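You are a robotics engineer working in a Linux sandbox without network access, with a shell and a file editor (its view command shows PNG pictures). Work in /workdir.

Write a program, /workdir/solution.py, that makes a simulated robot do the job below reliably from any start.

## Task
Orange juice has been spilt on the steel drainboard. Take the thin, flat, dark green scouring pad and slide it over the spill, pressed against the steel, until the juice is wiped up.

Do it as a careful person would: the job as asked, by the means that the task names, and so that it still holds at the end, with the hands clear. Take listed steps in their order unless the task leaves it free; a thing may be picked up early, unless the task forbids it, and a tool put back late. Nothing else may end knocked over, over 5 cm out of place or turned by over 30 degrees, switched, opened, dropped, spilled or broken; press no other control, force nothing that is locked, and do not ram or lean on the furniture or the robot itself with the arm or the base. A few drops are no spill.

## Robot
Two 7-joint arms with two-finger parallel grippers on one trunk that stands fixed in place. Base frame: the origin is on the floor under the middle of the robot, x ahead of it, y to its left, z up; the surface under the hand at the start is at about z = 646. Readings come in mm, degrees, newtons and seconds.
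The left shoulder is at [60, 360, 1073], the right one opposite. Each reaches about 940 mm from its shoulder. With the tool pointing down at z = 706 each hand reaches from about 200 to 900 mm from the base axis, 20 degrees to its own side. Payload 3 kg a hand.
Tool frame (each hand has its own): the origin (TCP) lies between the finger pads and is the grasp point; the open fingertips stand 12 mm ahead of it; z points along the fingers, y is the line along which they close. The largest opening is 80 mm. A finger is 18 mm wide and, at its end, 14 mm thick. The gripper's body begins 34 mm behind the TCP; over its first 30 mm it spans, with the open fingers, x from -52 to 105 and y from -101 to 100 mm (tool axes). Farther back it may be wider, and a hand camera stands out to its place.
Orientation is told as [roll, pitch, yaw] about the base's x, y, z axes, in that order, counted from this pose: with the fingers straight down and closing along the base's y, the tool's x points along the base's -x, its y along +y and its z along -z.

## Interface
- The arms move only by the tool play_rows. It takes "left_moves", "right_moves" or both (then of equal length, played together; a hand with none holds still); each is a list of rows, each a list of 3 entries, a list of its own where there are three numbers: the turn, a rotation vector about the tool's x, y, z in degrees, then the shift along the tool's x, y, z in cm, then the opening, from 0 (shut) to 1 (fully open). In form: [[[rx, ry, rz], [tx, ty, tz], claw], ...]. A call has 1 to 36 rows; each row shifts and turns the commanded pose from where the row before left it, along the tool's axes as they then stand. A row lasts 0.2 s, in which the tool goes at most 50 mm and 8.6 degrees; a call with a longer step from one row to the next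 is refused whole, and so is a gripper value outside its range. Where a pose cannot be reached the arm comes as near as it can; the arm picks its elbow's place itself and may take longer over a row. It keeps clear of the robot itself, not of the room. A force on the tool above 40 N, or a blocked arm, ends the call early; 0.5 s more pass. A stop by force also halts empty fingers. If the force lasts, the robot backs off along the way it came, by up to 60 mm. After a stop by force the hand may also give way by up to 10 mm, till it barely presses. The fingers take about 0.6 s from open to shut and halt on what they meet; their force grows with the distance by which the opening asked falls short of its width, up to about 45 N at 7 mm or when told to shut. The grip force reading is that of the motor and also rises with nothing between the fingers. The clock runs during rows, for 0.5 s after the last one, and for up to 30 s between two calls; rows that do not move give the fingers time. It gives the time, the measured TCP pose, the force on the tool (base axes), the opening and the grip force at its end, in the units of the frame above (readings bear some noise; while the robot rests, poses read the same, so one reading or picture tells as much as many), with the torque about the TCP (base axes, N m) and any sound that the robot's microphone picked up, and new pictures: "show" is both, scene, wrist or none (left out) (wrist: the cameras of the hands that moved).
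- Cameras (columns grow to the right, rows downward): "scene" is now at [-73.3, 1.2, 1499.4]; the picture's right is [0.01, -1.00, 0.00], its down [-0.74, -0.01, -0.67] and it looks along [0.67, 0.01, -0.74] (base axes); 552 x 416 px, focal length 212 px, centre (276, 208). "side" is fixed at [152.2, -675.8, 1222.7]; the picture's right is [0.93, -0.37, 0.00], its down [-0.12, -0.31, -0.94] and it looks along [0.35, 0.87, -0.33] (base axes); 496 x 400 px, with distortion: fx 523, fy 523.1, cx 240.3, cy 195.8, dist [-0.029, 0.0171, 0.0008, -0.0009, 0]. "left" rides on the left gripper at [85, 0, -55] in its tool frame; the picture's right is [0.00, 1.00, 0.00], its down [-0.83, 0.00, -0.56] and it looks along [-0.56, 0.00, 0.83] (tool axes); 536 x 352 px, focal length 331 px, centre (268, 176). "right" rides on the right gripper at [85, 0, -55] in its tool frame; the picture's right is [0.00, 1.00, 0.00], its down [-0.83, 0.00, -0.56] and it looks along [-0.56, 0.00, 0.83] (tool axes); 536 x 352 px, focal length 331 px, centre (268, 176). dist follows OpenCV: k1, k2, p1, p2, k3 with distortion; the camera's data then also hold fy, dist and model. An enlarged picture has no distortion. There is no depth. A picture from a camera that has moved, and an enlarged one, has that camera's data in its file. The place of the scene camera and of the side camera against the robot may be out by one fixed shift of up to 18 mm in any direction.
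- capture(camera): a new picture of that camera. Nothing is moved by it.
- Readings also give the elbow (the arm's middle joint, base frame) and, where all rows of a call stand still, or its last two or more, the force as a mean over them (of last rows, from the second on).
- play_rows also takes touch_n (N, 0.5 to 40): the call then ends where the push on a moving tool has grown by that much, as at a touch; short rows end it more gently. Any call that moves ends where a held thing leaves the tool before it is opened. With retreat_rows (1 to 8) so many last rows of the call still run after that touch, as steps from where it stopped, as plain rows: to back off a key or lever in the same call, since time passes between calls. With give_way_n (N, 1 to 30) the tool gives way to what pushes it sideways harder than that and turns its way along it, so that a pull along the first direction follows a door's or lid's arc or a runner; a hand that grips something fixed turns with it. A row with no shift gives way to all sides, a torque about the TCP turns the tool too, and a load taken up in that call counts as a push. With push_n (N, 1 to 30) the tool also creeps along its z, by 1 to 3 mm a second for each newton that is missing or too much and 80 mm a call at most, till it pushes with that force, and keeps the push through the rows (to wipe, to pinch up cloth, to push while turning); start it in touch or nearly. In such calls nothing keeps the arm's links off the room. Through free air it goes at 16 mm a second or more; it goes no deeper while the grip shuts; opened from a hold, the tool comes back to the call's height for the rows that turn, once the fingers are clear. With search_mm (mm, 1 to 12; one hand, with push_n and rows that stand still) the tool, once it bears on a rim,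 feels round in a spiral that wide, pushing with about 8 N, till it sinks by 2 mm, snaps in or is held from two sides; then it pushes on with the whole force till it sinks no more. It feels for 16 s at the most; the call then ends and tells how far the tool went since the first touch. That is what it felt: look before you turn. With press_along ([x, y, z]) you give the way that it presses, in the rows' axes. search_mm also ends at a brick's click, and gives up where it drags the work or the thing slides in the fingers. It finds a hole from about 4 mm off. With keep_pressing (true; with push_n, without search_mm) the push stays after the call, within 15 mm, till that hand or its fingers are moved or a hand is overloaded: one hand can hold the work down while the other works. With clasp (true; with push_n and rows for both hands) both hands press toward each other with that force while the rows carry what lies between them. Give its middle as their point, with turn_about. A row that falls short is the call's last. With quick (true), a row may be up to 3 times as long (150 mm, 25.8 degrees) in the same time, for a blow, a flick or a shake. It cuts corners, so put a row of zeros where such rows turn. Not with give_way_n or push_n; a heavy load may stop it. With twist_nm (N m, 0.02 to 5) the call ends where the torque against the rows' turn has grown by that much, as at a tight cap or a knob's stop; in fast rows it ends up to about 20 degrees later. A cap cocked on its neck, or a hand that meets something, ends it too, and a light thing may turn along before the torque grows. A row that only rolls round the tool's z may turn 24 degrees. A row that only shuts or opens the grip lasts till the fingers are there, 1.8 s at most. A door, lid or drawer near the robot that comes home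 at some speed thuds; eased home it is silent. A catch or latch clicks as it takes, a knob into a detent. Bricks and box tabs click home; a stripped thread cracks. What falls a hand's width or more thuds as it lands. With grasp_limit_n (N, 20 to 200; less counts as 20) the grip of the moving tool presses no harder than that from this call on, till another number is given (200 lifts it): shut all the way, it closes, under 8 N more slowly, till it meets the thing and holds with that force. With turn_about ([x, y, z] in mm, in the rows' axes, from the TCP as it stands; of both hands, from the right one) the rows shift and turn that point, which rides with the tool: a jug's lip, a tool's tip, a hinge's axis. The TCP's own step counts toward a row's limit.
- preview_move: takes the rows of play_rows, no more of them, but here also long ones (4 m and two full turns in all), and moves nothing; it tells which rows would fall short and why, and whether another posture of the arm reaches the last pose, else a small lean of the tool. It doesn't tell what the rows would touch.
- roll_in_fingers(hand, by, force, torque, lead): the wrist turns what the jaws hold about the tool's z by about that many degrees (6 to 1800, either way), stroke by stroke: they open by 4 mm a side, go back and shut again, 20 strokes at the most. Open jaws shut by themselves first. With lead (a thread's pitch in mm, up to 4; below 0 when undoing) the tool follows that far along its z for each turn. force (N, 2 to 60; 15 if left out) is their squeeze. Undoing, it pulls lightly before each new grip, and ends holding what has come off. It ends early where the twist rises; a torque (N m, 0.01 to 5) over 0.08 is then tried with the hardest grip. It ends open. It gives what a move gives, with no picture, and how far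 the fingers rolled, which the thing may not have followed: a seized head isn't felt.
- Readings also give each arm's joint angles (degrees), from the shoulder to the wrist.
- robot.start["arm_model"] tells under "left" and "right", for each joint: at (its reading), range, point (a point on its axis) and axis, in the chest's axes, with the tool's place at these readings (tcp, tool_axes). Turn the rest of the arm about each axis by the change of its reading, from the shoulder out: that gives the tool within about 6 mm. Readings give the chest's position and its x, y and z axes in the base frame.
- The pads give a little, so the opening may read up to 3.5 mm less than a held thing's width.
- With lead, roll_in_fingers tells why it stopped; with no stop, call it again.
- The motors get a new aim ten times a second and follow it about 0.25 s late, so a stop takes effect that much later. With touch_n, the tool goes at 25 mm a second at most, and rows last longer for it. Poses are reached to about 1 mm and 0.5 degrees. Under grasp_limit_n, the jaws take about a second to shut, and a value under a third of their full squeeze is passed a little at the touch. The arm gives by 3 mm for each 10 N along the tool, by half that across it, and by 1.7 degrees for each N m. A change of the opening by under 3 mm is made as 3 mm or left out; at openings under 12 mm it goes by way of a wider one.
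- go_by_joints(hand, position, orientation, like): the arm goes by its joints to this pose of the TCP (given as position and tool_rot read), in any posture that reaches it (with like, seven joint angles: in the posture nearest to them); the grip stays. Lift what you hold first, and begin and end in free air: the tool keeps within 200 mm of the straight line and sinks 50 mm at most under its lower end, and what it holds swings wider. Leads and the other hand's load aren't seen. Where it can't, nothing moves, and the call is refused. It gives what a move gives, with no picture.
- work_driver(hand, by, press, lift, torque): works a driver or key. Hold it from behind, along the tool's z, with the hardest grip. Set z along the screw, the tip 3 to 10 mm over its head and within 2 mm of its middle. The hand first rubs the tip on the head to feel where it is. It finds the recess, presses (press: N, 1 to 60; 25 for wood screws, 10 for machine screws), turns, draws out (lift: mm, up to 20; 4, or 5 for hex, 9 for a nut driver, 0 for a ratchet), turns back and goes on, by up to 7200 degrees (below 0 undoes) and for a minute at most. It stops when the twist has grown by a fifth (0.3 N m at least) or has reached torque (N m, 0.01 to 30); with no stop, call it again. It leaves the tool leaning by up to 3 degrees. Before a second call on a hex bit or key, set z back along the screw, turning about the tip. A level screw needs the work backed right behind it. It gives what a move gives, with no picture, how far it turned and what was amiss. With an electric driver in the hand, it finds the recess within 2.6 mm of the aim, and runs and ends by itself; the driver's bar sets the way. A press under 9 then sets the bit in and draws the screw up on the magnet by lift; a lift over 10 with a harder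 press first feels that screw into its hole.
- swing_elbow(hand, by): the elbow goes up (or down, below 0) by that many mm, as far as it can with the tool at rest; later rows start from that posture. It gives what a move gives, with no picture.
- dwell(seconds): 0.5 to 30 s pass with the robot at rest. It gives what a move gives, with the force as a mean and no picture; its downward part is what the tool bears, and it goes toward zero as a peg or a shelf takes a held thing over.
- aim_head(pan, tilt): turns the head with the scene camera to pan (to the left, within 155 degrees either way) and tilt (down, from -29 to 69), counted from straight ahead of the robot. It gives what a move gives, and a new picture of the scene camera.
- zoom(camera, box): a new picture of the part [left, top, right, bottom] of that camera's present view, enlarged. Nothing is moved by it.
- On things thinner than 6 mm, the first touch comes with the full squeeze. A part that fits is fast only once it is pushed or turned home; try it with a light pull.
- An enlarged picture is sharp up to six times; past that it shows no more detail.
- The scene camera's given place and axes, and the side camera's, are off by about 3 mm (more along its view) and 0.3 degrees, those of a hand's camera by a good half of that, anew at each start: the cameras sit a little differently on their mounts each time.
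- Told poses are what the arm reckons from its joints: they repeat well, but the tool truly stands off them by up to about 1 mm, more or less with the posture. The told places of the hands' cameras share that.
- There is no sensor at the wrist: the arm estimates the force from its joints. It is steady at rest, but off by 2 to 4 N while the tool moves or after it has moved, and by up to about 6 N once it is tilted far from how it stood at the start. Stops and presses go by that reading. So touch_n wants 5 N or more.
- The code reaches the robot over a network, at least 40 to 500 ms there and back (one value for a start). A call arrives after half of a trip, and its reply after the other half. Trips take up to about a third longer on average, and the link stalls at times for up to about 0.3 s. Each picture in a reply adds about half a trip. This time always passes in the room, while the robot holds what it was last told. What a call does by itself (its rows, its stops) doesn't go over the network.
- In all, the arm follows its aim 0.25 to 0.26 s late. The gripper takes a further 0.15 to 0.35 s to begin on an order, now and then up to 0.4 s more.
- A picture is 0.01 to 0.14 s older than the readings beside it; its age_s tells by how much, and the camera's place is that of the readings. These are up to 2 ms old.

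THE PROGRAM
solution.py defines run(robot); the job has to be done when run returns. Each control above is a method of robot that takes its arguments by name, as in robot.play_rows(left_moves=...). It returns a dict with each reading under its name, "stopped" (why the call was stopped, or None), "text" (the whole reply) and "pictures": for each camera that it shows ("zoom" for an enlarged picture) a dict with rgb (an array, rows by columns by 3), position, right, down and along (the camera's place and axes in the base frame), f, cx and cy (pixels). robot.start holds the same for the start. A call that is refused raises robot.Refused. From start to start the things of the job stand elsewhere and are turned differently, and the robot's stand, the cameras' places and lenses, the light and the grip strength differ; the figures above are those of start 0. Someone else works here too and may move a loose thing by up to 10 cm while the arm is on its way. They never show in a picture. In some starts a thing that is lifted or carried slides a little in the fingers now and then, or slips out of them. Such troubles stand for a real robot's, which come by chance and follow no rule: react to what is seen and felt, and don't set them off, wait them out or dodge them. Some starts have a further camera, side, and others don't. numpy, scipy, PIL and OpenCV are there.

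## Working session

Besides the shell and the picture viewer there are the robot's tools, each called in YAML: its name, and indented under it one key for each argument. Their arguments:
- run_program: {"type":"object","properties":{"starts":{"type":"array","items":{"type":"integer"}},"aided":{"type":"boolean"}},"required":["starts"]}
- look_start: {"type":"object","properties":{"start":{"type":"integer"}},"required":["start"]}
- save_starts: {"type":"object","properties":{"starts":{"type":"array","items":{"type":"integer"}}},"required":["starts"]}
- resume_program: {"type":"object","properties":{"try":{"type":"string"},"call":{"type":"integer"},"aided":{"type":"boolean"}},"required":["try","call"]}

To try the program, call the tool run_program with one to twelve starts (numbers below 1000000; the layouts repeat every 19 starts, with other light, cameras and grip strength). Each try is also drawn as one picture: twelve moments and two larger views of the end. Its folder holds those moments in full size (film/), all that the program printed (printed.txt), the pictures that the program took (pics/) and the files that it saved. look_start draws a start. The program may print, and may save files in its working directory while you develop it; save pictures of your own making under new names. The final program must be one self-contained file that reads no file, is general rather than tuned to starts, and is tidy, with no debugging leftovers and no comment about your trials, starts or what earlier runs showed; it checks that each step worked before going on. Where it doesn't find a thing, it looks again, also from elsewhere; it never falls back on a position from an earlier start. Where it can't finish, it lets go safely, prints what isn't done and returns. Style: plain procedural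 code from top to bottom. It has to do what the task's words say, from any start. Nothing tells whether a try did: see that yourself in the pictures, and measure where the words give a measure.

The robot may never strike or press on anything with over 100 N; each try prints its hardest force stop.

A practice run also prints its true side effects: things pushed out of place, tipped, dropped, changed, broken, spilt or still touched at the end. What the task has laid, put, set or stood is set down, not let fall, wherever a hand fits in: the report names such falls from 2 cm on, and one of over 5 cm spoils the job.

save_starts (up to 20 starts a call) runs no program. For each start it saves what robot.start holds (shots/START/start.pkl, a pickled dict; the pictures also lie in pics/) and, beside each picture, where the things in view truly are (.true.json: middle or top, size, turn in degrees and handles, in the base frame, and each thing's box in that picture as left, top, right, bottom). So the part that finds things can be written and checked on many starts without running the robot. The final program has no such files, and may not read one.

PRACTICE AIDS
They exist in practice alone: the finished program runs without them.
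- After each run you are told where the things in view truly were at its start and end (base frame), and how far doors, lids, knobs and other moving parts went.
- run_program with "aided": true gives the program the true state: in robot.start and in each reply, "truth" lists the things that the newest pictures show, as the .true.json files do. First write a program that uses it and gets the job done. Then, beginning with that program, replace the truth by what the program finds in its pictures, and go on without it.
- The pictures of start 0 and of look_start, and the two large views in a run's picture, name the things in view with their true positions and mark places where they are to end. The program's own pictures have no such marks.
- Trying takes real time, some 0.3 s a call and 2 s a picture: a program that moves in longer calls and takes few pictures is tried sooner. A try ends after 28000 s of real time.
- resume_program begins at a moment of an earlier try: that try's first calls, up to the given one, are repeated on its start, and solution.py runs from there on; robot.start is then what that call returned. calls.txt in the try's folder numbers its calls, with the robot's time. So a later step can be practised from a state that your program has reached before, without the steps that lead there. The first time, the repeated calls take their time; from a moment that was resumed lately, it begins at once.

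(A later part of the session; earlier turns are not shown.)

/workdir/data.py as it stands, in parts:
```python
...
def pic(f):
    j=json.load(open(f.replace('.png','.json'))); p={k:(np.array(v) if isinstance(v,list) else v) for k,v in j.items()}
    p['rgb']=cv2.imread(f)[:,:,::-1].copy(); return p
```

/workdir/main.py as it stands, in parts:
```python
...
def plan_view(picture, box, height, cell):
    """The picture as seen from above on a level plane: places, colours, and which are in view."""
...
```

```bash
cd /workdir && cat main.py && cat dbg.py && ls runs | tail -20
```

```text
"""Wipe spilt orange juice off the drainboard with the dark green scouring pad.

The pad is wider than the jaws open, so the left hand takes it as a flat hand
would: both fingertips press it on to the steel and slide it. The head camera
finds the juice; the wrist camera finds the pad and watches it while it slides.

Lengths are in mm, angles in degrees and forces in N, all in the base frame.
A pad's pose is [x, y, yaw], with yaw the heading of its long side. `now` is the
robot's latest reply and `site` holds what has been measured of the drainboard.
"""

import cv2
import numpy as np
from scipy import ndimage
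from scipy.spatial.transform import Rotation

PAD_HALF = np.array([75.0, 50.0])           # half the pad's length and width
PAD_THICKNESS = 9.0
ROUGH_TOP = 810.0                           # worktop level for the first look; then measured
REACH_BOX = (250.0, 750.0, -500.0, 500.0)   # x from, x to, y from, y to

DOWN = np.diag([-1.0, 1.0, -1.0])           # tool axes with the fingers straight down
TIP = 12.0                                  # the fingertips stand this far ahead of the TCP
OPENING = 0.3                               # fingertips a little apart keep the pad from turning
TIP_CORNERS = np.array([[x, y] for x in (-9.0, 9.0) for y in (-26.0, 26.0)])
PRESS = 9.0                                 # push on the pad while it slides
SLIDE_STEP = 1.0                            # per row; slow, so the fingers hold and the juice soaks in
MAX_ROWS = 36
ROUNDS = 8


class Unfinished(Exception):
    """The job cannot go on; the message says why."""


# ------------------------------------------------------------------ geometry

def tool_pose(now, hand="left"):
    turn = Rotation.from_euler("xyz", now[hand + "_tool_rot"], degrees=True)
    return np.array(now[hand + "_position"], float), turn.as_matrix() @ DOWN


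def box_around(points, x_margin, y_margin):
    points = np.atleast_2d(points)
    low, high = points.min(0), points.max(0)
    return low[0] - x_margin, high[0] + x_margin, low[1] - y_margin, high[1] + y_margin


def grid(box, cell):
    return np.stack(np.meshgrid(np.arange(box[0], box[1], cell),
                                np.arange(box[2], box[3], cell), indexing="ij"), -1)


def middle_of(points):
    return (points.min(0) + points.max(0)) / 2


def depth_under(pad, points):
    """How far inside the pad's outline the points lie; negative outside."""
    cos, sin = np.cos(np.radians(pad[2])), np.sin(np.radians(pad[2]))
    local = (points - pad[:2]) @ np.array([[cos, -sin], [sin, cos]])
    return (PAD_HALF - np.abs(local)).min(-1)


def tip_margin(pad, spots):
    """How far the fingertips stay from the pad's edge with the hand over each spot."""
    return depth_under(pad, spots[..., None, :] + TIP_CORNERS).min(-1)


# ------------------------------------------------------------------ pictures

def project(picture, points):
    """Pixel columns and rows of base-frame points."""
    rays = np.asarray(points, float) - picture["position"]
    depth = np.maximum(rays @ picture["along"], 1e-3)
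    return (picture["cx"] - 0.5 + picture["f"] * (rays @ picture["right"]) / depth,
            picture["cy"] - 0.5 + picture["f"] * (rays @ picture["down"]) / depth)


def plan_view(picture, box, height, cell):
    """The picture as seen from above on a level plane: places, colours, and which are in view."""
    places = grid(box, cell)
    points = np.dstack([places, np.full(places.shape[:2], height)])
    columns, rows = (part.astype(np.float32) for part in project(picture, points))
    pixels_per_cell = cell * picture["f"] / np.linalg.norm(points.mean((0, 1)) - picture["position"])
    rgb = cv2.GaussianBlur(picture["rgb"].astype(np.float32), (0, 0), max(0.6, pixels_per_cell / 2))
    free = picture.get("free", np.ones(rgb.shape[:2], np.uint8))
    colours = cv2.remap(rgb, columns, rows, cv2.INTER_LINEAR, borderMode=cv2.BORDER_REPLICATE)
    return places, colours, cv2.remap(free, columns, rows, cv2.INTER_NEAREST) > 0


def wrist_picture(robot, now):
    """A new picture from the left wrist, with a mask of what its own fingers leave free."""
    picture = dict(robot.capture(camera="left")["pictures"]["left"])
    position, axes = tool_pose(now)
    gap = now["left_grip_width"] / 2
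    picture["free"] = np.ones(picture["rgb"].shape[:2], np.uint8)
    for side in (-1, 1):
        corners = [[x, side * (gap + y), z] for x in (-13, 13)
                   for y, z in ((-2, TIP), (17, TIP), (-2, -34), (32, -34))]
        pixels = np.column_stack(project(picture, position + np.array(corners) @ axes.T))
        cv2.fillConvexPoly(picture["free"], cv2.convexHull(pixels.round().astype(np.int32)), 0)
    return picture


def head_picture(robot, site):
    """A new enlarged picture of the drainboard from the head, set right by its measured shift."""
    picture = dict(robot.zoom(camera="scene", box=site["zoom_box"])["pictures"]["zoom"])
    picture["position"] = picture["position"] + np.append(site["head_shift"], 0.0)
    return picture


def greenness(rgb):
    """About zero for steel, juice and all that is grey; above 0.1 for the pad."""
    red, green, blue = np.moveaxis(np.log(rgb + 8.0), -1, 0)
    return np.minimum(green - 0.65 * red - 0.35 * blue, green - blue)


def match_pad(picture, box, top, cell, yaws, level=None, expected=None):
    """Fit the pad's outline to the green in a box of the picture.

    Where its edges are out of view, the fit stays at the expected pose. Returns the pose,
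    its agreement with the picture (0 to 1) and the greenness that parts pad from steel.
    """
    places, rgb, seen = plan_view(picture, box, top - PAD_THICKNESS / 4, cell)
    if not seen.any():
        return None, 0.0, level
    green = greenness(rgb)
    if level is None:
        level = np.median(green[seen]) + 0.055
    votes = np.where(seen, np.clip((green - level) / 0.03, -1, 1), 0).astype(np.float32)
    reach = np.ceil(np.hypot(*PAD_HALF) / cell)
    offsets = cell * np.moveaxis(np.mgrid[-reach:reach + 1, -reach:reach + 1], 0, -1)
    best, pad = -np.inf, None
    for yaw in yaws:
        outline = np.clip(depth_under(np.array([0, 0, yaw]), offsets) / (3 * cell) + 0.5, 0, 1)
        score = cell ** 2 * cv2.filter2D(votes, -1, outline, borderType=cv2.BORDER_CONSTANT)
        if expected is not None:
            score = score - 4 * np.linalg.norm(places - expected[:2], axis=-1) - 6 * abs(yaw - expected[2])
        if score.max() > best:
            best = score.max()
            weights = np.exp((score - best) / 10)
            pad = np.append(np.tensordot(weights, places) / weights.sum(), yaw)
    depth = depth_under(pad, places)
    inside, found = seen & (depth > 0), (votes > 0) & (depth > -20)
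    return pad, (inside & found).sum() / max((inside | found).sum(), 1500 / cell ** 2), level


def find_pad(picture, box, top):
    """The pad's pose, or None, from a search at all headings; and the level of its green."""
    pad, agreement, level = match_pad(picture, box, top, 4.0, np.arange(0, 180, 10))
    if agreement > 0.5:
        pad, agreement, _ = match_pad(picture, box_around(pad[:2], 115, 115), top, 1.5,
                                      pad[2] + np.arange(-8, 9), level)
    return (pad if agreement > 0.65 else None), level


def track_pad(robot, now, site, expected):
    """The pad's pose from close above it, or None if it is not about where it is expected."""
    pad, agreement, _ = match_pad(wrist_picture(robot, now), box_around(expected[:2], 125, 125), site["top"],
                                  1.5, expected[2] + np.arange(-10, 11), site["level"], expected)
    return pad if agreement > 0.7 and np.linalg.norm(pad[:2] - expected[:2]) < 40 else None


def find_juice(picture, box, top, pad, contrast=None):
    """Places, 2 mm apart, where the steel is orange; and how strongly the juice stands out."""
    places, rgb, seen = plan_view(picture, box, top - PAD_THICKNESS, 2.0)
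    hue, saturation, _ = np.moveaxis(cv2.cvtColor(rgb / 255, cv2.COLOR_RGB2HSV), -1, 0)
    orange = seen & (depth_under(pad, places) < 0) & (hue > 15) & (hue < 42) & (saturation > 0.38)
    warmth = rgb[..., 0] - rgb[..., 2]
    excess = warmth - cv2.medianBlur(warmth.clip(0, 255).astype(np.uint8), 71)
    if contrast is None:
        contrast = max(ndimage.uniform_filter(np.where(orange, excess, 0), 9).max(), 40.0)
    labels, _ = ndimage.label(orange & (excess > 0.4 * contrast))
    strong = np.bincount(labels.ravel(), (excess > 0.55 * contrast).ravel()) >= 3
    return places[strong[labels] & (labels > 0)], contrast


# ------------------------------------------------------------------ motion

def move(robot, now, target, hand="left", step=35.0, **options):
    """Take a hand in a straight line to the target, with the fingers down."""
    position, axes = tool_pose(now, hand)
    shift = np.asarray(target, float) - position
    turn = Rotation.from_matrix(axes.T @ DOWN).as_rotvec(degrees=True)
    count = int(np.ceil(max(np.linalg.norm(shift) / step, np.linalg.norm(turn) / 7, 1)))
    rows = []
    for _ in range(count):
        rows.append([(turn / count).tolist(), (axes.T @ shift / count / 10).tolist(), OPENING])
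        axes = axes @ Rotation.from_rotvec(turn / count, degrees=True).as_matrix()
    for first in range(0, count, MAX_ROWS):
        now.update(robot.play_rows(**{hand + "_moves": rows[first:first + MAX_ROWS]}, **options))
        if now["stopped"]:
            break


def travel(robot, now, target, hand="left"):
    """A move through free air, which has to arrive."""
    move(robot, now, target, hand)
    if np.linalg.norm(tool_pose(now, hand)[0] - target) > 15:
        raise Unfinished(f"the {hand} hand did not get to {np.round(target)} ({now['stopped']})")


def push(robot, now, shift, count):
    """Press down and go level by the shift, in so many rows."""
    step = tool_pose(now)[1].T @ np.append(shift, 0.0) / count / 10
    now.update(robot.play_rows(left_moves=[[[0, 0, 0], [float(step[0]), float(step[1]), 0], OPENING]] * count,
                               push_n=PRESS))


def let_go(robot, now):
    """Lift the fingers straight off the pad, then up and back, away from what stands behind it."""
    move(robot, now, tool_pose(now)[0] + [0, 0, 20], step=8.0)
    move(robot, now, tool_pose(now)[0] + [-30, 0, 70])


def go_to_lookout(robot, now, site, y):
    """Above and in front of the drainboard, where both wrist and head have a free view of it."""
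    travel(robot, now, np.array([site["spill_middle"][0] - 45, y, site["top"] + 250]))


# ------------------------------------------------------------------ steps

def clear_the_way(robot, now):
    """Draw both hands back from the worktop's things, and put the idle one aside."""
    for hand in ("left", "right"):
        travel(robot, now, np.array([380.0, tool_pose(now, hand)[0][1], 1080.0]), hand)
    travel(robot, now, np.array([380.0, -470.0, 1080.0]), "right")


def look_round(robot, now):
    """Find the pad and the spill roughly with the head; returns the new site and the pad."""
    for pan, tilt in ((0, 50), (10, 58), (-25, 50), (30, 50), (0, 35), (0, 68)):
        picture = robot.aim_head(pan=pan, tilt=tilt)["pictures"]["scene"]
        pad, _ = find_pad(picture, REACH_BOX, ROUGH_TOP)
        if pad is not None:
            juice, _ = find_juice(picture, box_around(pad[:2], 120, 320), ROUGH_TOP, pad)
            if len(juice) > 50:
                middle = np.median(juice, 0)
                box = box_around([pad[:2], middle], 140, 160)
                columns, rows = project(picture, [[x, y, ROUGH_TOP] for x in box[:2] for y in box[2:]])
                height, width = picture["rgb"].shape[:2]
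                zoom_box = np.clip([columns.min(), rows.min(), columns.max(), rows.max()], 0, [width, height] * 2)
                return {"top": ROUGH_TOP, "spill_middle": middle, "head_shift": np.zeros(2),
                        "zoom_box": [int(edge) for edge in zoom_box]}, pad
        travel(robot, now, np.array([380.0, 470.0, 1080.0]))
    raise Unfinished("the pad and the spill were not found")


def measure_site(robot, now, site, pad):
    """Measure the pad's height from two wrist views, and place the spill by the pad."""
    for aside in (0.0, 40.0, -40.0):
        pictures, poses = [], []
        for y in (pad[1] + aside - 100, pad[1] + aside):
            go_to_lookout(robot, now, site, y)
            pictures.append(wrist_picture(robot, now))
            poses.append(find_pad(pictures[-1], box_around(pad[:2], 170, 230), site["top"])[0])
        if poses[0] is None or poses[1] is None:
            continue
        eyes = [picture["position"] for picture in pictures]
        scale = 1 - (poses[1][1] - poses[0][1]) / (eyes[1][1] - eyes[0][1])
        if abs(scale - 1) > 0.2 or abs(poses[1][0] - poses[0][0]) > 6:
            continue
        top = eyes[1][2] - (eyes[1][2] - site["top"]) / scale
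        near, level = find_pad(pictures[1], box_around(pad[:2], 170, 230), top)
        picture = head_picture(robot, site)
        far, _ = find_pad(picture, box_around(pad[:2], 170, 230), top)
        if near is None or far is None or np.linalg.norm(near[:2] - far[:2]) > 45:
            continue
        spill, contrast = find_juice(picture, box_around(site["spill_middle"], 90, 110), top, far)
        if len(spill) > 50:
            spill = spill + near[:2] - far[:2]
            site.update(top=top, level=level, contrast=contrast, head_shift=near[:2] - far[:2], home=near,
                        spill=spill, spill_middle=middle_of(spill), wiped=np.zeros(len(spill), bool),
                        hand_limit=middle_of(spill)[0] + 20)
            return near, spill
    raise Unfinished("the pad and the spill could not be measured from close by")


def survey(robot, now, site, pad):
    """Look anew where the pad lies and what juice is to be seen."""
    last = pad
    for aside in (0.0, -110.0, 110.0):
        go_to_lookout(robot, now, site, (site["home"][1] + last[1]) / 2 + aside)
        pad, level = find_pad(wrist_picture(robot, now), box_around(last[:2], 170, 260), site["top"])
        if pad is not None:
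            site["level"] = level
            board = box_around(np.vstack([site["spill"], [site["spill_middle"][0], site["home"][1]]]), 50, 55)
            juice, _ = find_juice(head_picture(robot, site), board, site["top"], pad, site["contrast"])
            return pad, juice
    raise Unfinished("the pad is no longer to be seen on the drainboard")


def plan_route(site, pad, juice):
    """Places for the pad's middle: over all the juice, to and fro, and back to where it lay."""
    middle = site["spill_middle"]
    way = np.sign(middle[1] - site["home"][1])
    lane, route = pad[0], []
    if len(juice):
        # The pad's middle stays over steel: no farther out than just past the spill's end.
        last_y = way * ((way * site["spill"][:, 1]).max() + 15)
        stroke = np.linspace(site["home"][1], last_y, 60)
        lanes = middle[0] + np.arange(-30.0, 41.0, 2.0)
        cover = np.array([[depth_under(np.array([x, y, pad[2]]), juice) for y in stroke] for x in lanes])
        cover = np.maximum.accumulate(cover.clip(-5, 18), axis=1)
        # Of the lanes that cover the juice well, take one away from the worktop's front edge.
        merit = cover[:, -1].mean(1) + 0.1 * cover[:, -1].min(1) - 0.01 * np.abs(lanes - middle[0] - 10)
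        lane, cover = lanes[merit.argmax()], cover[merit.argmax()]
        covered_at = stroke[(cover > cover[-1] - 1).all(1).argmax()]
        end = way * min(max(way * covered_at + 15, way * middle_of(juice)[1]), way * last_y)
        route = [[lane, pad[1]], [lane, end], [lane, end - way * 70], [lane, end]]
    rest = np.array([lane, site["home"][1] + way * 4, pad[2]])
    while depth_under(rest, site["spill"]).max() > -8:
        rest[1] -= way * 2
    return np.array(route + [rest[:2]])


def take_pad(robot, now, site, pad):
    """Set both fingertips on the pad and press. Returns its pose, or None if it is not under them."""
    # Near the pad's middle, but the hand keeps to the open steel in line with the spill.
    spots = grid(box_around(pad[:2], 40, 40), 2.0).reshape(-1, 2)
    merit = (3 * np.minimum(tip_margin(pad, spots), 15) - np.maximum(spots[:, 0] - site["hand_limit"], 0)
             - 0.2 * np.linalg.norm(spots - pad[:2], axis=1))
    touch = np.append(spots[merit.argmax()], site["top"] + TIP)
    if tool_pose(now)[0][2] > touch[2] + 100:
        travel(robot, now, touch + [-30, 0, 100])

    for height, step, force in ((20.0, 5.0, 8.0), (-7.0, 1.5, 5.0)):
        move(robot, now, touch + [0, 0, height], step=step, touch_n=force)
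        if now["stopped"] and tool_pose(now)[0][2] > touch[2] + 8:
            print("The hand met something above the pad; it will keep nearer to the robot.")
            site["hand_limit"] = min(site["hand_limit"], touch[0]) - 10
            return None
        seen = track_pad(robot, now, site, pad)
        if seen is None or np.linalg.norm(seen[:2] - pad[:2]) > 10:
            print("The pad is not where it was seen; looking again.")
            return None
    if not now["stopped"]:
        print("The fingers did not feel the pad; looking again.")
        site["top"] -= 3
        return None
    site["top"] = tool_pose(now)[0][2] - TIP
    push(robot, now, np.zeros(2), 6)
    return seen


def slide_pad(robot, now, site, pad, route):
    """Slide the pressed pad along the route, steering by sight. Returns its last pose."""
    for goal in route:
        setbacks = 0
        while np.linalg.norm(goal - pad[:2]) > 5 and setbacks < 3:
            distance = np.linalg.norm(goal - pad[:2])
            length = distance / np.ceil(distance / (MAX_ROWS * SLIDE_STEP))
            before = tool_pose(now)[0]
            push(robot, now, (goal - pad[:2]) * length / distance, min(int(np.ceil(length / SLIDE_STEP)), MAX_ROWS))
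            hand = tool_pose(now)[0]
            seen = track_pad(robot, now, site, pad + np.append((hand - before)[:2], 0.0))
            if seen is None or hand[2] < site["top"] + TIP - 8:
                print("The pad has left the fingers; looking again.")
                return pad
            pad = seen
            setbacks += np.linalg.norm(goal - pad[:2]) > distance - 0.4 * length
            if now["left_force"][2] > 2:
                site["wiped"] |= depth_under(pad, site["spill"]) > 0
            if tip_margin(pad, hand[:2]) < 6:
                move(robot, now, hand + [0, 0, 20], step=8.0)
                seen = take_pad(robot, now, site, pad)
                if seen is None:
                    return pad
                pad = seen
    return pad


def wipe_up(robot, now):
    """Wipe and look, until the whole spill has been wiped over and the bare steel shows no juice."""
    clear_the_way(robot, now)
    site, pad = look_round(robot, now)
    pad, juice = measure_site(robot, now, site, pad)
    for _ in range(ROUNDS):
        held = take_pad(robot, now, site, pad)
        if held is not None:
            to_wipe = np.vstack([juice, site["spill"][~site["wiped"]]])
            pad = slide_pad(robot, now, site, held, plan_route(site, held, to_wipe))
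        let_go(robot, now)
        pad, juice = survey(robot, now, site, pad)
        in_view = depth_under(pad, site["spill"]).max() < 0
        if site["wiped"].all() and in_view and len(juice) == 0:
            return
    raise Unfinished(f"{site['wiped'].mean():.0%} of the spill was wiped over, "
                     f"and about {4 * len(juice)} square mm of juice still show")


def run(robot):
    now = dict(robot.start)
    try:
        wipe_up(robot, now)
        print("Done: the juice is wiped up, the pad lies beside the place and the hands are clear.")
    except (Unfinished, robot.Refused) as trouble:
        print("Not done, the juice is not known to be wiped up:", trouble)
        if tool_pose(now)[0][2] < ROUGH_TOP + 100:
            let_go(robot, now)


# ---- development logging
import pickle as _pk
_track=track_pad
def track_pad(robot, now, site, expected):
    pad=_track(robot,now,site,expected)
    t=[x for x in (now.get('truth') or []) if x['name']=='scouring pad']
    _LOG.append('trk t=%.0f hand %s F %s exp %s got %s true %s %s'%(now['clock'],np.round(now['left_position'],1),now['left_force'],np.round(expected),None if pad is None else np.round(pad),t and (t[0]['centre'],t[0]['yaw'],t[0]['tilt']),(now['stopped'] or '')[:0] + ('STOP40' if now['stopped'] and 'limit' in now['stopped'] else '')))
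    return pad
_plan=plan_route
def plan_route(site,pad,juice):
    r=_plan(site,pad,juice); _LOG.append('plan top %.1f spill %s..%s shift %s contrast %.0f pad %s n %d route %s'%(site['top'],site['spill'].min(0).round(),site['spill'].max(0).round(),site['head_shift'].round(),site['contrast'],pad.round(),len(juice),r.round().tolist())); return r
_ms=measure_site
def measure_site(robot,now,site,pad):
    r=_ms(robot,now,site,pad); _LOG.append('site top %.1f pad %s n %d level %.3f'%(site['top'],r[0].round(1),len(r[1]),site['level'])); return r
_sv=survey
def survey(robot,now,site,pad):
    r=_sv(robot,now,site,pad); _LOG.append('survey pad %s juice %d %s wiped %.2f'%(r[0].round(1),len(r[1]),len(r[1]) and (r[1].min(0).round(),r[1].max(0).round()),site['wiped'].mean())); return r
_LOG=[]
_run=run
def run(robot):
    try: _run(robot)
    finally: open('dbg.txt','w').write('\n'.join(_LOG)+'\n')
002_start9
003_start9
004_start5
005_start5
009_start0
009_start1
009_start10
009_start11
009_start12
009_start13
009_start2
009_start3
009_start4
009_start6
009_start7
009_start8
010_start5
011_start0
011_start4
```

```bash
cd /workdir && ls runs/011_start4 runs/011_start4/pics && cat runs/011_start4/printed.txt && cat runs/011_start4/dbg.txt; cat mont.py data.py geo.py
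```

```text
runs/011_start4:
calls.txt
dbg.txt
film
film.png
pics
printed.txt
solution.py

runs/011_start4/pics:
000_left.json
000_left.png
000_right.json
000_right.png
000_scene.json
000_scene.png
000_side.json
000_side.png
005_scene.json
005_scene.png
007_left.json
007_left.png
009_left.json
009_left.png
010_zoom.json
010_zoom.png
015_left.json
015_left.png
019_left.json
019_left.png
021_zoom.json
021_zoom.png
025_left.json
025_left.png
027_left.json
027_left.png
033_left.json
033_left.png
034_zoom.json
034_zoom.png
038_left.json
038_left.png
040_left.json
040_left.png
045_left.json
045_left.png
048_left.json
048_left.png
051_left.json
051_left.png
054_left.json
054_left.png
057_left.json
057_left.png
060_left.json
060_left.png
063_left.json
063_left.png
066_left.json
066_left.png
068_left.json
068_left.png
071_left.json
071_left.png
074_left.json
074_left.png
077_left.json
077_left.png
080_left.json
080_left.png
082_left.json
082_left.png
085_left.json
085_left.png
090_left.json
090_left.png
091_zoom.json
091_zoom.png
The pad is not where it was seen; looking again.
The fingers did not feel the pad; looking again.
Done: the juice is wiped up, the pad lies beside the place and the hands are clear.
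site top 814.3 pad [466.1  70.5   0. ] n 200 level 0.033
trk t=19 hand [466.6  70.7 846.9] F [-2.5, 0.6, -2.1] exp [466.  70.   0.] got None true ([470.0, 4.0, 805.0], -180.0, 0) 
survey pad [467.1   4.7   1. ] juice 252 (array([455., -96.]), array([495., -46.])) wiped 0.00
trk t=31 hand [468.1   5.2 846.2] F [-3.1, 0.1, 0.1] exp [467.   5.   1.] got [463.   4.   1.] true ([470.0, 4.0, 805.0], -180.0, 0) 
trk t=36 hand [466.6   4.9 819.2] F [-2.3, 1.9, 4.3] exp [467.   5.   1.] got [467.   3.   1.] true ([470.0, 4.0, 804.0], -180.0, 0) 
survey pad [468.1   3.7   1. ] juice 219 (array([459., -98.]), array([497., -48.])) wiped 0.00
trk t=48 hand [468.2   3.6 842.4] F [-1.7, 0.2, 0.3] exp [468.   4.   1.] got [466.   3.   0.] true ([470.0, 4.0, 805.0], -180.0, 0) 
trk t=53 hand [468.4   4.2 819.7] F [-2.5, 0.5, 1.4] exp [468.   4.   1.] got [468.   3.   0.] true ([469.0, 4.0, 804.0], -180.0, 0) 
plan top 807.7 spill [449. -83.]..[499. -31.] shift [12. -4.] contrast 40 pad [468.   3.   0.] n 419 route [[484.0, 3.0], [484.0, -82.0], [484.0, -12.0], [484.0, -82.0], [484.0, 66.0]]
trk t=60 hand [484.8   3.7 817.1] F [-5.6, -1.1, 9.7] exp [484.   3.   0.] got [484.   2.   0.] true ([486.0, 3.0, 803.0], -180.0, 0) 
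trk t=67 hand [487.4 -23.2 816.9] F [-2.6, 2.4, 7.7] exp [487. -24.   0.] got [487. -23.   0.] true ([488.0, -23.0, 803.0], -180.0, 0) 
trk t=74 hand [484.4 -53.5 816.8] F [-1.5, 5.3, 10.1] exp [484. -54.   0.] got [484. -53.   0.] true ([486.0, -52.0, 803.0], -180.0, 0) 
trk t=81 hand [484.2 -83.3 817. ] F [-1.7, 3.5, 8.1] exp [484. -83.   0.] got [485. -80.   1.] true ([486.0, -81.0, 803.0], -180.0, 0) 
trk t=89 hand [483.2 -53.1 816.9] F [-2.5, -5.6, 7.8] exp [484. -50.   1.] got [484. -50.   1.] true ([485.0, -51.0, 803.0], -180.0, 0) 
trk t=95 hand [482.9 -32.7 816.8] F [-0.7, -6.5, 8.8] exp [483. -30.   1.] got [483. -30.   1.] true ([484.0, -30.0, 803.0], -180.0, 0) 
trk t=100 hand [484.5 -13.5 816.9] F [-3.2, -5.4, 10.0] exp [485. -11.   1.] got [485. -12.   1.] true ([486.0, -12.0, 803.0], -180.0, 0) 
trk t=108 hand [485.4 -46.1 817. ] F [-1.8, 1.8, 7.9] exp [486. -44.   1.] got [486. -43.   0.] true ([487.0, -43.0, 803.0], -180.0, 0) 
trk t=114 hand [484.3 -65.4 816.9] F [-0.7, 4.5, 9.1] exp [485. -63.   0.] got [485. -62.   0.] true ([486.0, -62.0, 803.0], -179.0, 0) 
trk t=119 hand [483.6 -86.4 816.7] F [-1.3, 5.0, 8.8] exp [484. -83.   0.] got [485. -82.   1.] true ([486.0, -82.0, 803.0], -179.0, 0) 
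trk t=127 hand [482.6 -60.7 817. ] F [-2.0, -4.7, 9.1] exp [484. -56.   1.] got [484. -56.   1.] true ([485.0, -57.0, 803.0], -180.0, 0) 
trk t=134 hand [483.1 -29.  817.1] F [-3.0, -4.1, 7.2] exp [485. -25.   1.] got [484. -25.   0.] true ([485.0, -25.0, 803.0], -180.0, 0) 
trk t=142 hand [483.    1.7 816.8] F [-1.5, -6.6, 10.5] exp [484.   6.   0.] got [484.   5.   0.] true ([485.0, 5.0, 803.0], -180.0, 0) 
trk t=149 hand [482.8  32.7 816.8] F [-2.0, -5.1, 9.5] exp [484.  36.   0.] got [484.  36.   0.] true ([485.0, 36.0, 803.0], -180.0, 0) 
trk t=157 hand [482.9  63.8 817.3] F [-2.7, -5.2, 7.6] exp [484.  67.   0.] got [484.  67.   0.] true ([486.0, 67.0, 803.0], -180.0, 0) 
survey pad [485.1  68.9   1. ] juice 0 0 wiped 1.00
import sys,cv2,numpy as np
def mont(files,out,cols=3,w=536,h=400):
    ims=[]
    for f in files:
        im=cv2.imread(f); s=min(w/im.shape[1],h/im.shape[0]); im=cv2.resize(im,None,fx=s,fy=s,interpolation=cv2.INTER_CUBIC)
        c=np.zeros((h,w,3),'u1'); c[:im.shape[0],:im.shape[1]]=im[:h,:w]
        cv2.putText(c,'/'.join(f.split('/')[-3::2]),(4,14),0,.45,(0,255,255),1); ims.append(c)
    while len(ims)%cols: ims.append(ims[0]*0)
    cv2.imwrite(out,np.vstack([np.hstack(ims[i:i+cols]) for i in range(0,len(ims),cols)]))
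if __name__=='__main__':
    mont(sys.argv[4:],'/tmp/m.png',int(sys.argv[1]),int(sys.argv[2]),int(sys.argv[3]))
import pickle,json,glob,numpy as np,cv2
from geo import *
def start(s):
    d=pickle.load(open(f'shots/{s}/start.pkl','rb')); th={}
    for f in glob.glob(f'shots/{s}/pics/*.true.json'):
        for t in json.load(open(f))['things']: th[t['name']]=t
    if 'dish rack' not in th: th['dish rack']=start(s%19)[1]['dish rack']
    if 'scouring pad' not in th: print('nopad',s); th['scouring pad']=start(s%19)[1]['scouring pad']
    return d,th
def logs(pat='runs/009_*'):
    for r in sorted(glob.glob(pat)):
        yield r,pickle.load(open(r+'/log.pkl','rb'))
def tpad(st): return [t for t in st['truth'] if t['name']=='scouring pad'][0]
def pic(f):
    j=json.load(open(f.replace('.png','.json'))); p={k:(np.array(v) if isinstance(v,list) else v) for k,v in j.items()}
    p['rgb']=cv2.imread(f)[:,:,::-1].copy(); return p
import numpy as np,cv2
def project(p,P):
    d=np.asarray(P,float)-p['position']
    z=d@p['along']; x=d@p['right']/z; y=d@p['down']/z
    if 'dist' in p:
        k1,k2,p1,p2,k3=p['dist']; r=x*x+y*y; g=1+k1*r+k2*r*r+k3*r**3
        x,y=x*g+2*p1*x*y+p2*(r+2*x*x), y*g+p1*(r+2*y*y)+2*p2*x*y
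    return p['cx']+p['f']*x, p['cy']+p.get('fy',p['f'])*y, z
def ortho(p,x0,x1,y0,y1,z,s=1.0):
    xs=np.arange(x1,x0,-s); ys=np.arange(y1,y0,-s)
    X,Y=np.meshgrid(xs,ys,indexing='ij')
    u,v,w=project(p,np.stack([X,Y,X*0+z],-1))
    u[w<=0]=-10
    return cv2.remap(np.ascontiguousarray(p['rgb']),(u-.5).astype('f4'),(v-.5).astype('f4'),cv2.INTER_CUBIC)
```

```bash
cd /workdir && python3 mont.py 3 536 400 runs/011_start4/pics/010_zoom.png runs/011_start4/pics/021_zoom.png runs/011_start4/pics/091_zoom.png runs/011_start4/pics/009_left.png runs/011_start4/pics/005_scene.png runs/011_start4/pics/090_left.png
```

```text
(no output)
```

View /tmp/m.png

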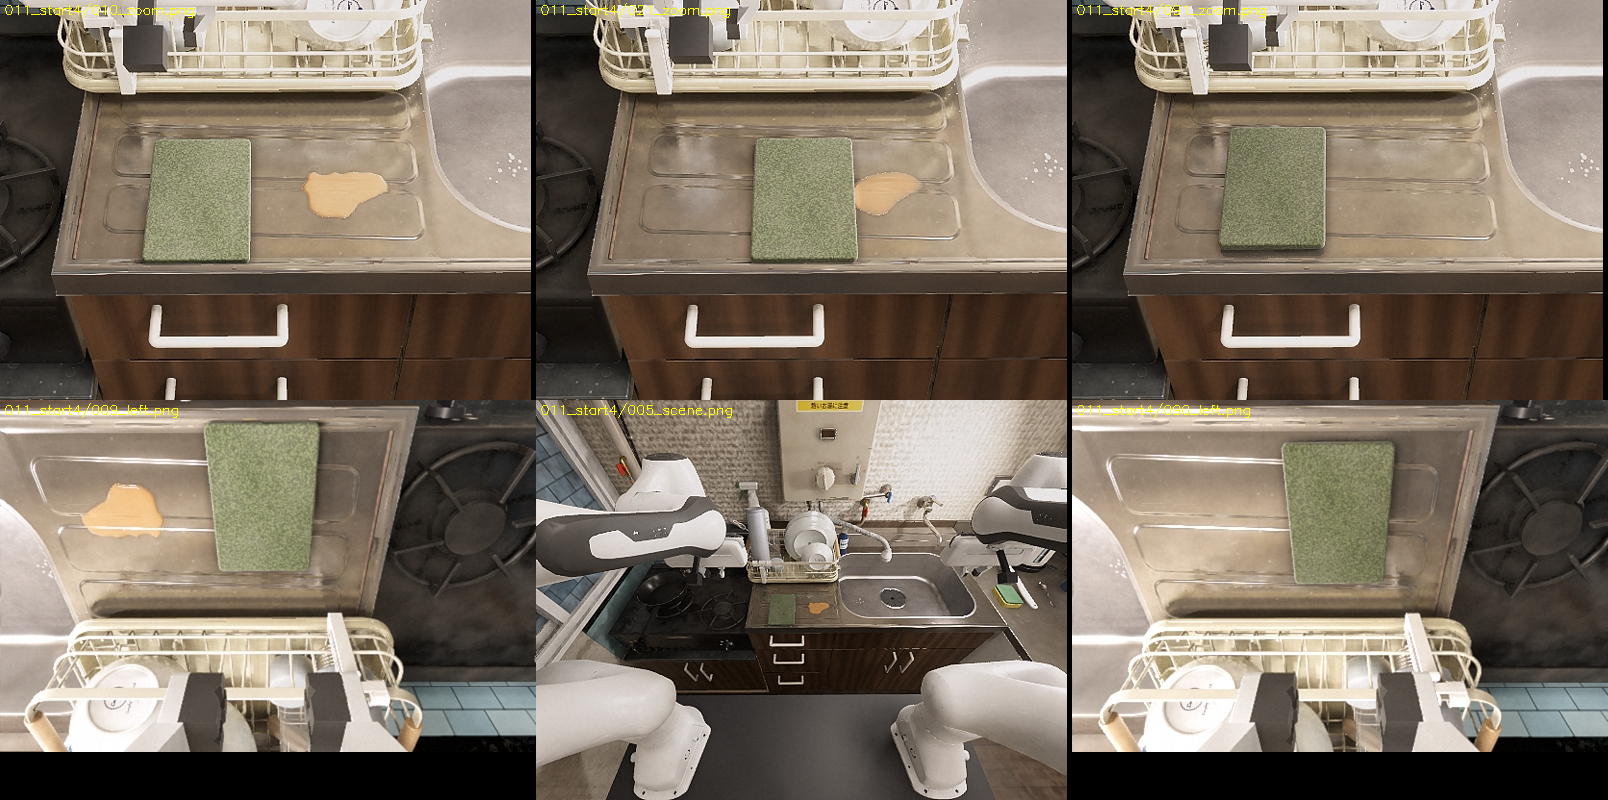

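```bash
cd /workdir && cat > t1.py <<'E'
import numpy as np,cv2,json,glob
from data import pic
import main as M
for f in ['runs/011_start4/pics/010_zoom.png','runs/011_start4/pics/005_scene.png','runs/011_start4/pics/009_left.png']+sorted(glob.glob('runs/011_start0/pics/*zoom.png'))[:1]:
    p=pic(f); print(f,p['rgb'].shape,{k:v for k,v in p.items() if k!='rgb'})
    pl,rgb,seen=M.plan_view(p,(400,560,-150,10),800,8.0)
    hsv=cv2.cvtColor(rgb/255,cv2.COLOR_RGB2HSV)
    np.set_printoptions(linewidth=200)
    print((hsv[6:15,:,1]*100).astype(int)); print(hsv[9,:,0].astype(int)); print(rgb[9].astype(int).T)
E
python3 t1.py; ls runs/*/pics/*zoom.png | wc -l;  ls runs/*/pics/*zoom.png
```

```text
runs/011_start4/pics/010_zoom.png (416, 552, 3) {'position': array([-7.5400e+01, -1.0000e-01,  1.4964e+03]), 'right': array([-6.e-04, -1.e+00,  0.e+00]), 'down': array([-7.656e-01,  5.000e-04, -6.433e-01]), 'along': array([ 6.433e-01, -4.000e-04, -7.656e-01]), 'f': 938.9, 'cx': 288.0, 'cy': 168.0, 'age_s': 0.024}
[[22 21 22 23 24 25 25 25 26 29 34 36 37 38 38 31 27 27 26 26]
 [22 21 21 22 23 24 25 26 29 32 35 36 36 37 39 34 27 27 26 26]
 [22 21 21 22 23 25 27 31 33 35 35 35 36 36 38 36 28 27 26 26]
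 [22 22 21 22 24 27 31 33 35 35 35 35 36 36 38 39 29 26 26 26]
 [22 22 21 22 23 26 31 34 35 36 36 36 37 37 38 38 29 26 26 26]
 [22 21 21 22 23 24 29 33 34 35 36 36 37 36 37 35 27 26 25 26]
 [22 20 21 23 23 24 26 28 29 30 30 30 30 29 30 29 26 26 26 26]
 [22 21 21 23 23 24 24 25 25 25 24 24 24 23 24 25 25 25 25 25]
 [23 21 22 23 24 24 24 24 24 22 21 20 20 20 21 22 23 23 23 24]]
[32 32 31 31 32 32 33 34 34 34 34 34 34 34 34 32 31 31 32 32]
[[183 178 176 168 174 184 210 222 225 225 225 225 225 225 222 196 164 162 165 164]
 [164 160 158 150 155 161 181 190 191 191 191 191 190 190 186 161 141 142 145 144]
 [142 138 137 130 131 134 144 147 146 144 145 145 142 142 136 119 115 119 121 120]]
runs/011_start4/pics/005_scene.png (416, 552, 3) {'position': array([ -75.4,   -0. , 1496.4]), 'right': array([-6.e-04, -1.e+00,  0.e+00]), 'down': array([-7.657e-01,  4.000e-04, -6.433e-01]), 'along': array([ 6.433e-01, -4.000e-04, -7.657e-01]), 'f': 234.7, 'cx': 276.0, 'cy': 208.0, 'age_s': 0.031}
[[31 29 30 31 32 32 32 33 36 44 51 55 56 55 51 42 34 33 33 33]
 [31 29 30 30 31 32 34 39 46 51 56 59 60 59 56 48 35 33 33 32]
 [31 29 29 30 31 35 42 49 53 56 59 59 60 61 59 52 37 32 32 31]
 [30 29 29 30 32 39 48 55 58 59 59 59 60 61 60 54 41 32 30 29]
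 [29 29 29 30 33 41 50 58 59 59 58 58 59 59 58 52 40 32 31 30]
 [30 28 28 29 32 39 48 54 55 55 54 54 54 54 52 48 37 33 32 32]
 [30 27 29 30 30 35 42 46 46 47 46 45 45 45 43 39 32 31 31 31]
 [30 28 29 31 31 32 35 36 36 37 35 34 34 33 34 32 30 30 31 31]
 [31 29 29 32 31 31 31 31 31 30 29 28 28 29 29 29 29 29 29 29]]
[32 32 31 31 30 30 31 31 30 31 31 31 31 31 30 29 29 30 31 31]
[[116 112 106 104 101 118 155 171 176 175 174 174 173 174 170 134  96  92  99 102]
 [100  96  91  89  85  95 118 126 126 124 124 124 122 122 120  98  76  77  84  87]
 [ 81  79  74  72  69  71  79  77  73  70  70  70  68  67  67  61  57  62  68  72]]
runs/011_start4/pics/009_left.png (352, 536, 3) {'position': array([ 341.3,   75.5, 1115.2]), 'right': array([ 0.0016,  1.    , -0.0011]), 'down': array([ 8.275e-01, -8.000e-04,  5.614e-01]), 'along': array([ 0.5614, -0.0018, -0.8275]), 'f': 331.2, 'cx': 268.0, 'cy': 176.0, 'age_s': 0.029}
[[16 20 25 25 25 25 25 25 25 30 33 29 28 32 27 26 26 26 25 26]
 [18 21 25 25 25 25 25 25 27 38 41 41 42 43 34 26 26 25 25 25]
 [21 23 24 25 25 25 25 28 34 40 42 42 42 44 38 26 25 25 25 24]
 [23 23 23 24 24 26 32 38 40 40 41 41 41 42 38 26 24 24 24 24]
 [24 23 22 22 24 33 37 38 39 40 40 41 40 40 40 28 23 23 23 24]
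 [23 21 22 22 26 34 35 35 36 36 36 36 36 37 37 25 20 20 22 23]
 [19 14 20 21 23 29 29 28 29 28 26 25 26 27 24 15 13 13 15 17]
 [20 20 22 22 23 25 27 29 30 30 28 28 26 27 25 22 21 23 24 25]
 [22 22 23 22 22 22 22 22 23 23 23 23 23 23 24 25 26 27 28 29]]
[30 31 31 31 31 31 32 33 33 33 33 33 33 33 32 31 31 32 32 32]
[[179 183 184 186 188 192 210 233 242 243 243 243 243 241 211 190 188 191 190 187]
 [158 163 163 164 166 168 178 193 199 199 199 198 199 197 173 166 167 169 169 165]
 [136 140 140 141 142 142 142 143 144 144 143 142 142 140 129 140 142 144 144 141]]
runs/011_start0/pics/011_zoom.png (416, 552, 3) {'position': array([-7.5500e+01,  1.0000e-01,  1.4963e+03]), 'right': array([ 0.0014, -1.    ,  0.    ]), 'down': array([-0.7659, -0.001 , -0.6429]), 'along': array([ 0.6429,  0.0009, -0.7659]), 'f': 913.5, 'cx': 215.6, 'cy': 151.9, 'age_s': 0.107}
[[56 57 57 56 56 54 56 49 35 33 33 32 26 28 28 29 30 30 30 30]
 [43 45 44 42 41 39 42 39 34 34 34 32 26 28 29 29 30 30 31 31]
 [34 34 34 33 32 32 32 33 33 33 34 30 26 28 30 30 30 31 32 31]
 [33 33 33 32 30 29 30 31 32 32 32 29 27 29 30 31 31 31 32 31]
 [33 32 31 30 29 27 27 28 30 30 31 27 27 30 31 31 31 31 31 30]
 [32 30 30 29 28 27 27 27 29 30 29 26 29 30 30 30 30 30 31 30]
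 [29 28 30 30 29 29 28 29 30 30 29 26 30 30 29 29 29 29 29 29]
 [26 27 30 31 30 31 31 31 32 32 30 27 29 30 29 29 28 28 28 28]
 [28 30 31 31 32 33 32 32 33 33 32 30 30 29 29 28 28 28 27 27]]
[35 35 36 36 38 38 37 36 36 36 36 44 62 66 68 67 67 67 67 67]
[[120 120 123 130 136 134 126 119 112 107 101  98 114 109 105 103 103  99  97  98]
 [104 103 107 113 121 120 112 104  98  93  88  91 115 113 110 107 107 103 102 102]
 [ 80  79  82  88  94  94  88  81  76  72  68  70  84  79  76  73  73  70  69  70]]
22
runs/010_start5/pics/011_zoom.png
runs/010_start5/pics/013_zoom.png
runs/010_start5/pics/016_zoom.png
runs/010_start5/pics/018_zoom.png
runs/010_start5/pics/021_zoom.png
runs/010_start5/pics/023_zoom.png
runs/010_start5/pics/026_zoom.png
runs/010_start5/pics/028_zoom.png
runs/010_start5/pics/031_zoom.png
runs/010_start5/pics/033_zoom.png
runs/010_start5/pics/036_zoom.png
runs/010_start5/pics/039_zoom.png
runs/010_start5/pics/042_zoom.png
runs/010_start5/pics/045_zoom.png
runs/010_start5/pics/048_zoom.png
runs/011_start0/pics/011_zoom.png
runs/011_start0/pics/021_zoom.png
runs/011_start0/pics/084_zoom.png
runs/011_start4/pics/010_zoom.png
runs/011_start4/pics/021_zoom.png
runs/011_start4/pics/034_zoom.png
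runs/011_start4/pics/091_zoom.png
```

```bash
cd /workdir && python3 -c "
import json,glob
for f in sorted(glob.glob('shots/4/pics/*.true.json'))[:4]:
    print(f,[t['name'] for t in json.load(open(f))['things']])
"; cat tv.py | head -60; cat runs/011_start0/dbg.txt | grep -v trk
```

```text
shots/4/pics/000_left.true.json ['scouring pad', 'small bowl', 'vacuum flask', 'cup peg', 'deep plate', 'deep plate', 'heater spout', 'drip tray spout', 'water temperature dial', 'food tub', 'flask cap', 'dish rack', 'drip tray', 'bottle brush', 'washing-up liquid bottle', 'spray trigger']
shots/4/pics/000_right.true.json ['scouring pad', 'small bowl', 'vacuum flask', 'cup peg', 'deep plate', 'deep plate', 'heater spout', 'drip tray spout', 'water temperature dial', 'food tub', 'flask cap', 'dish rack', 'drip tray', 'bottle brush', 'washing-up liquid bottle', 'spray trigger']
shots/4/pics/000_scene.true.json ['scouring pad', 'small bowl', 'vacuum flask', 'cup peg', 'deep plate', 'deep plate', 'heater spout', 'drip tray spout', 'water temperature dial', 'food tub', 'flask cap', 'dish rack', 'drip tray', 'bottle brush', 'washing-up liquid bottle', 'spray trigger']
shots/4/pics/000_side.true.json ['scouring pad', 'small bowl', 'vacuum flask', 'cup peg', 'deep plate', 'deep plate', 'heater spout', 'drip tray spout', 'water temperature dial', 'food tub', 'flask cap', 'dish rack', 'drip tray', 'bottle brush', 'washing-up liquid bottle', 'spray trigger']
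from data import *
import vis,time,sys
np.set_printoptions(suppress=True,precision=2,linewidth=200)
def err(pad,t): return np.r_[pad[:2]-t['centre'][:2],(pad[2]-t['yaw']+90)%180-90]
A=[]
for s in range(79):
    d,th=start(s); p=d['pictures']['scene']; k=np.array(th['dish rack']['centre'])
    t=time.time()
    pad,ag,lv,ar=vis.find_pad(p,vis.REACH_BOX,809)
    j,c=vis.find_juice(p,vis.box_around(pad[:2],120,320),800,pad)
    e=err(pad,th['scouring pad'])
    jj=j-k[:2]-e[:2]
    A.append(np.r_[e,ag,lv,ar,c,len(j)*4,jj.min(0),jj.max(0),time.time()-t])
    if ag<.8 or abs(e[:2]).max()>30 or np.ptp(j,axis=0).max()>95: print(s,A[-1])
print(np.percentile(A,[0,5,50,95,100],axis=0))
for r,L in logs():
    out=[]
    for i,st in enumerate(L):
        p=vis.wrist_picture(st); t=tpad(st); k=st['rack']
        if i<2:
            pad,ag,lv,ar=vis.find_pad(p,vis.box_around(k[:2]+[-240,0],130,260),809)
            out.append('%s %.2f %.2f %.2f'%(err(pad,t).round(),ag,lv,ar))
        else:
            ex=np.r_[t['centre'][:2],t['yaw']]+[4,-6,2]
            pad,ag,_,ar=vis.match_pad(p,vis.box_around(ex[:2],125,125),809 if i<4 else 808,1.5,ex[2]+np.arange(-8,9,2),lv,ex)
            out.append('%s %.2f'%(err(pad,t).round(),ag))
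    print(r[14:],' | '.join(out))
site top 809.2 pad [459.9  24.2  85. ] n 819 level 0.047
survey pad [436.9 -60.8  86. ] juice 439 (array([ 385., -172.]), array([ 463., -136.])) wiped 0.00
plan top 809.2 spill [ 399. -163.]..[453. -83.] shift [0. 8.] contrast 84 pad [436. -60.  86.] n 1258 route [[426.0, -60.0], [426.0, -178.0], [426.0, -108.0], [426.0, -178.0], [426.0, 20.0]]
survey pad [428.   21.5  86. ] juice 0 0 wiped 1.00
```

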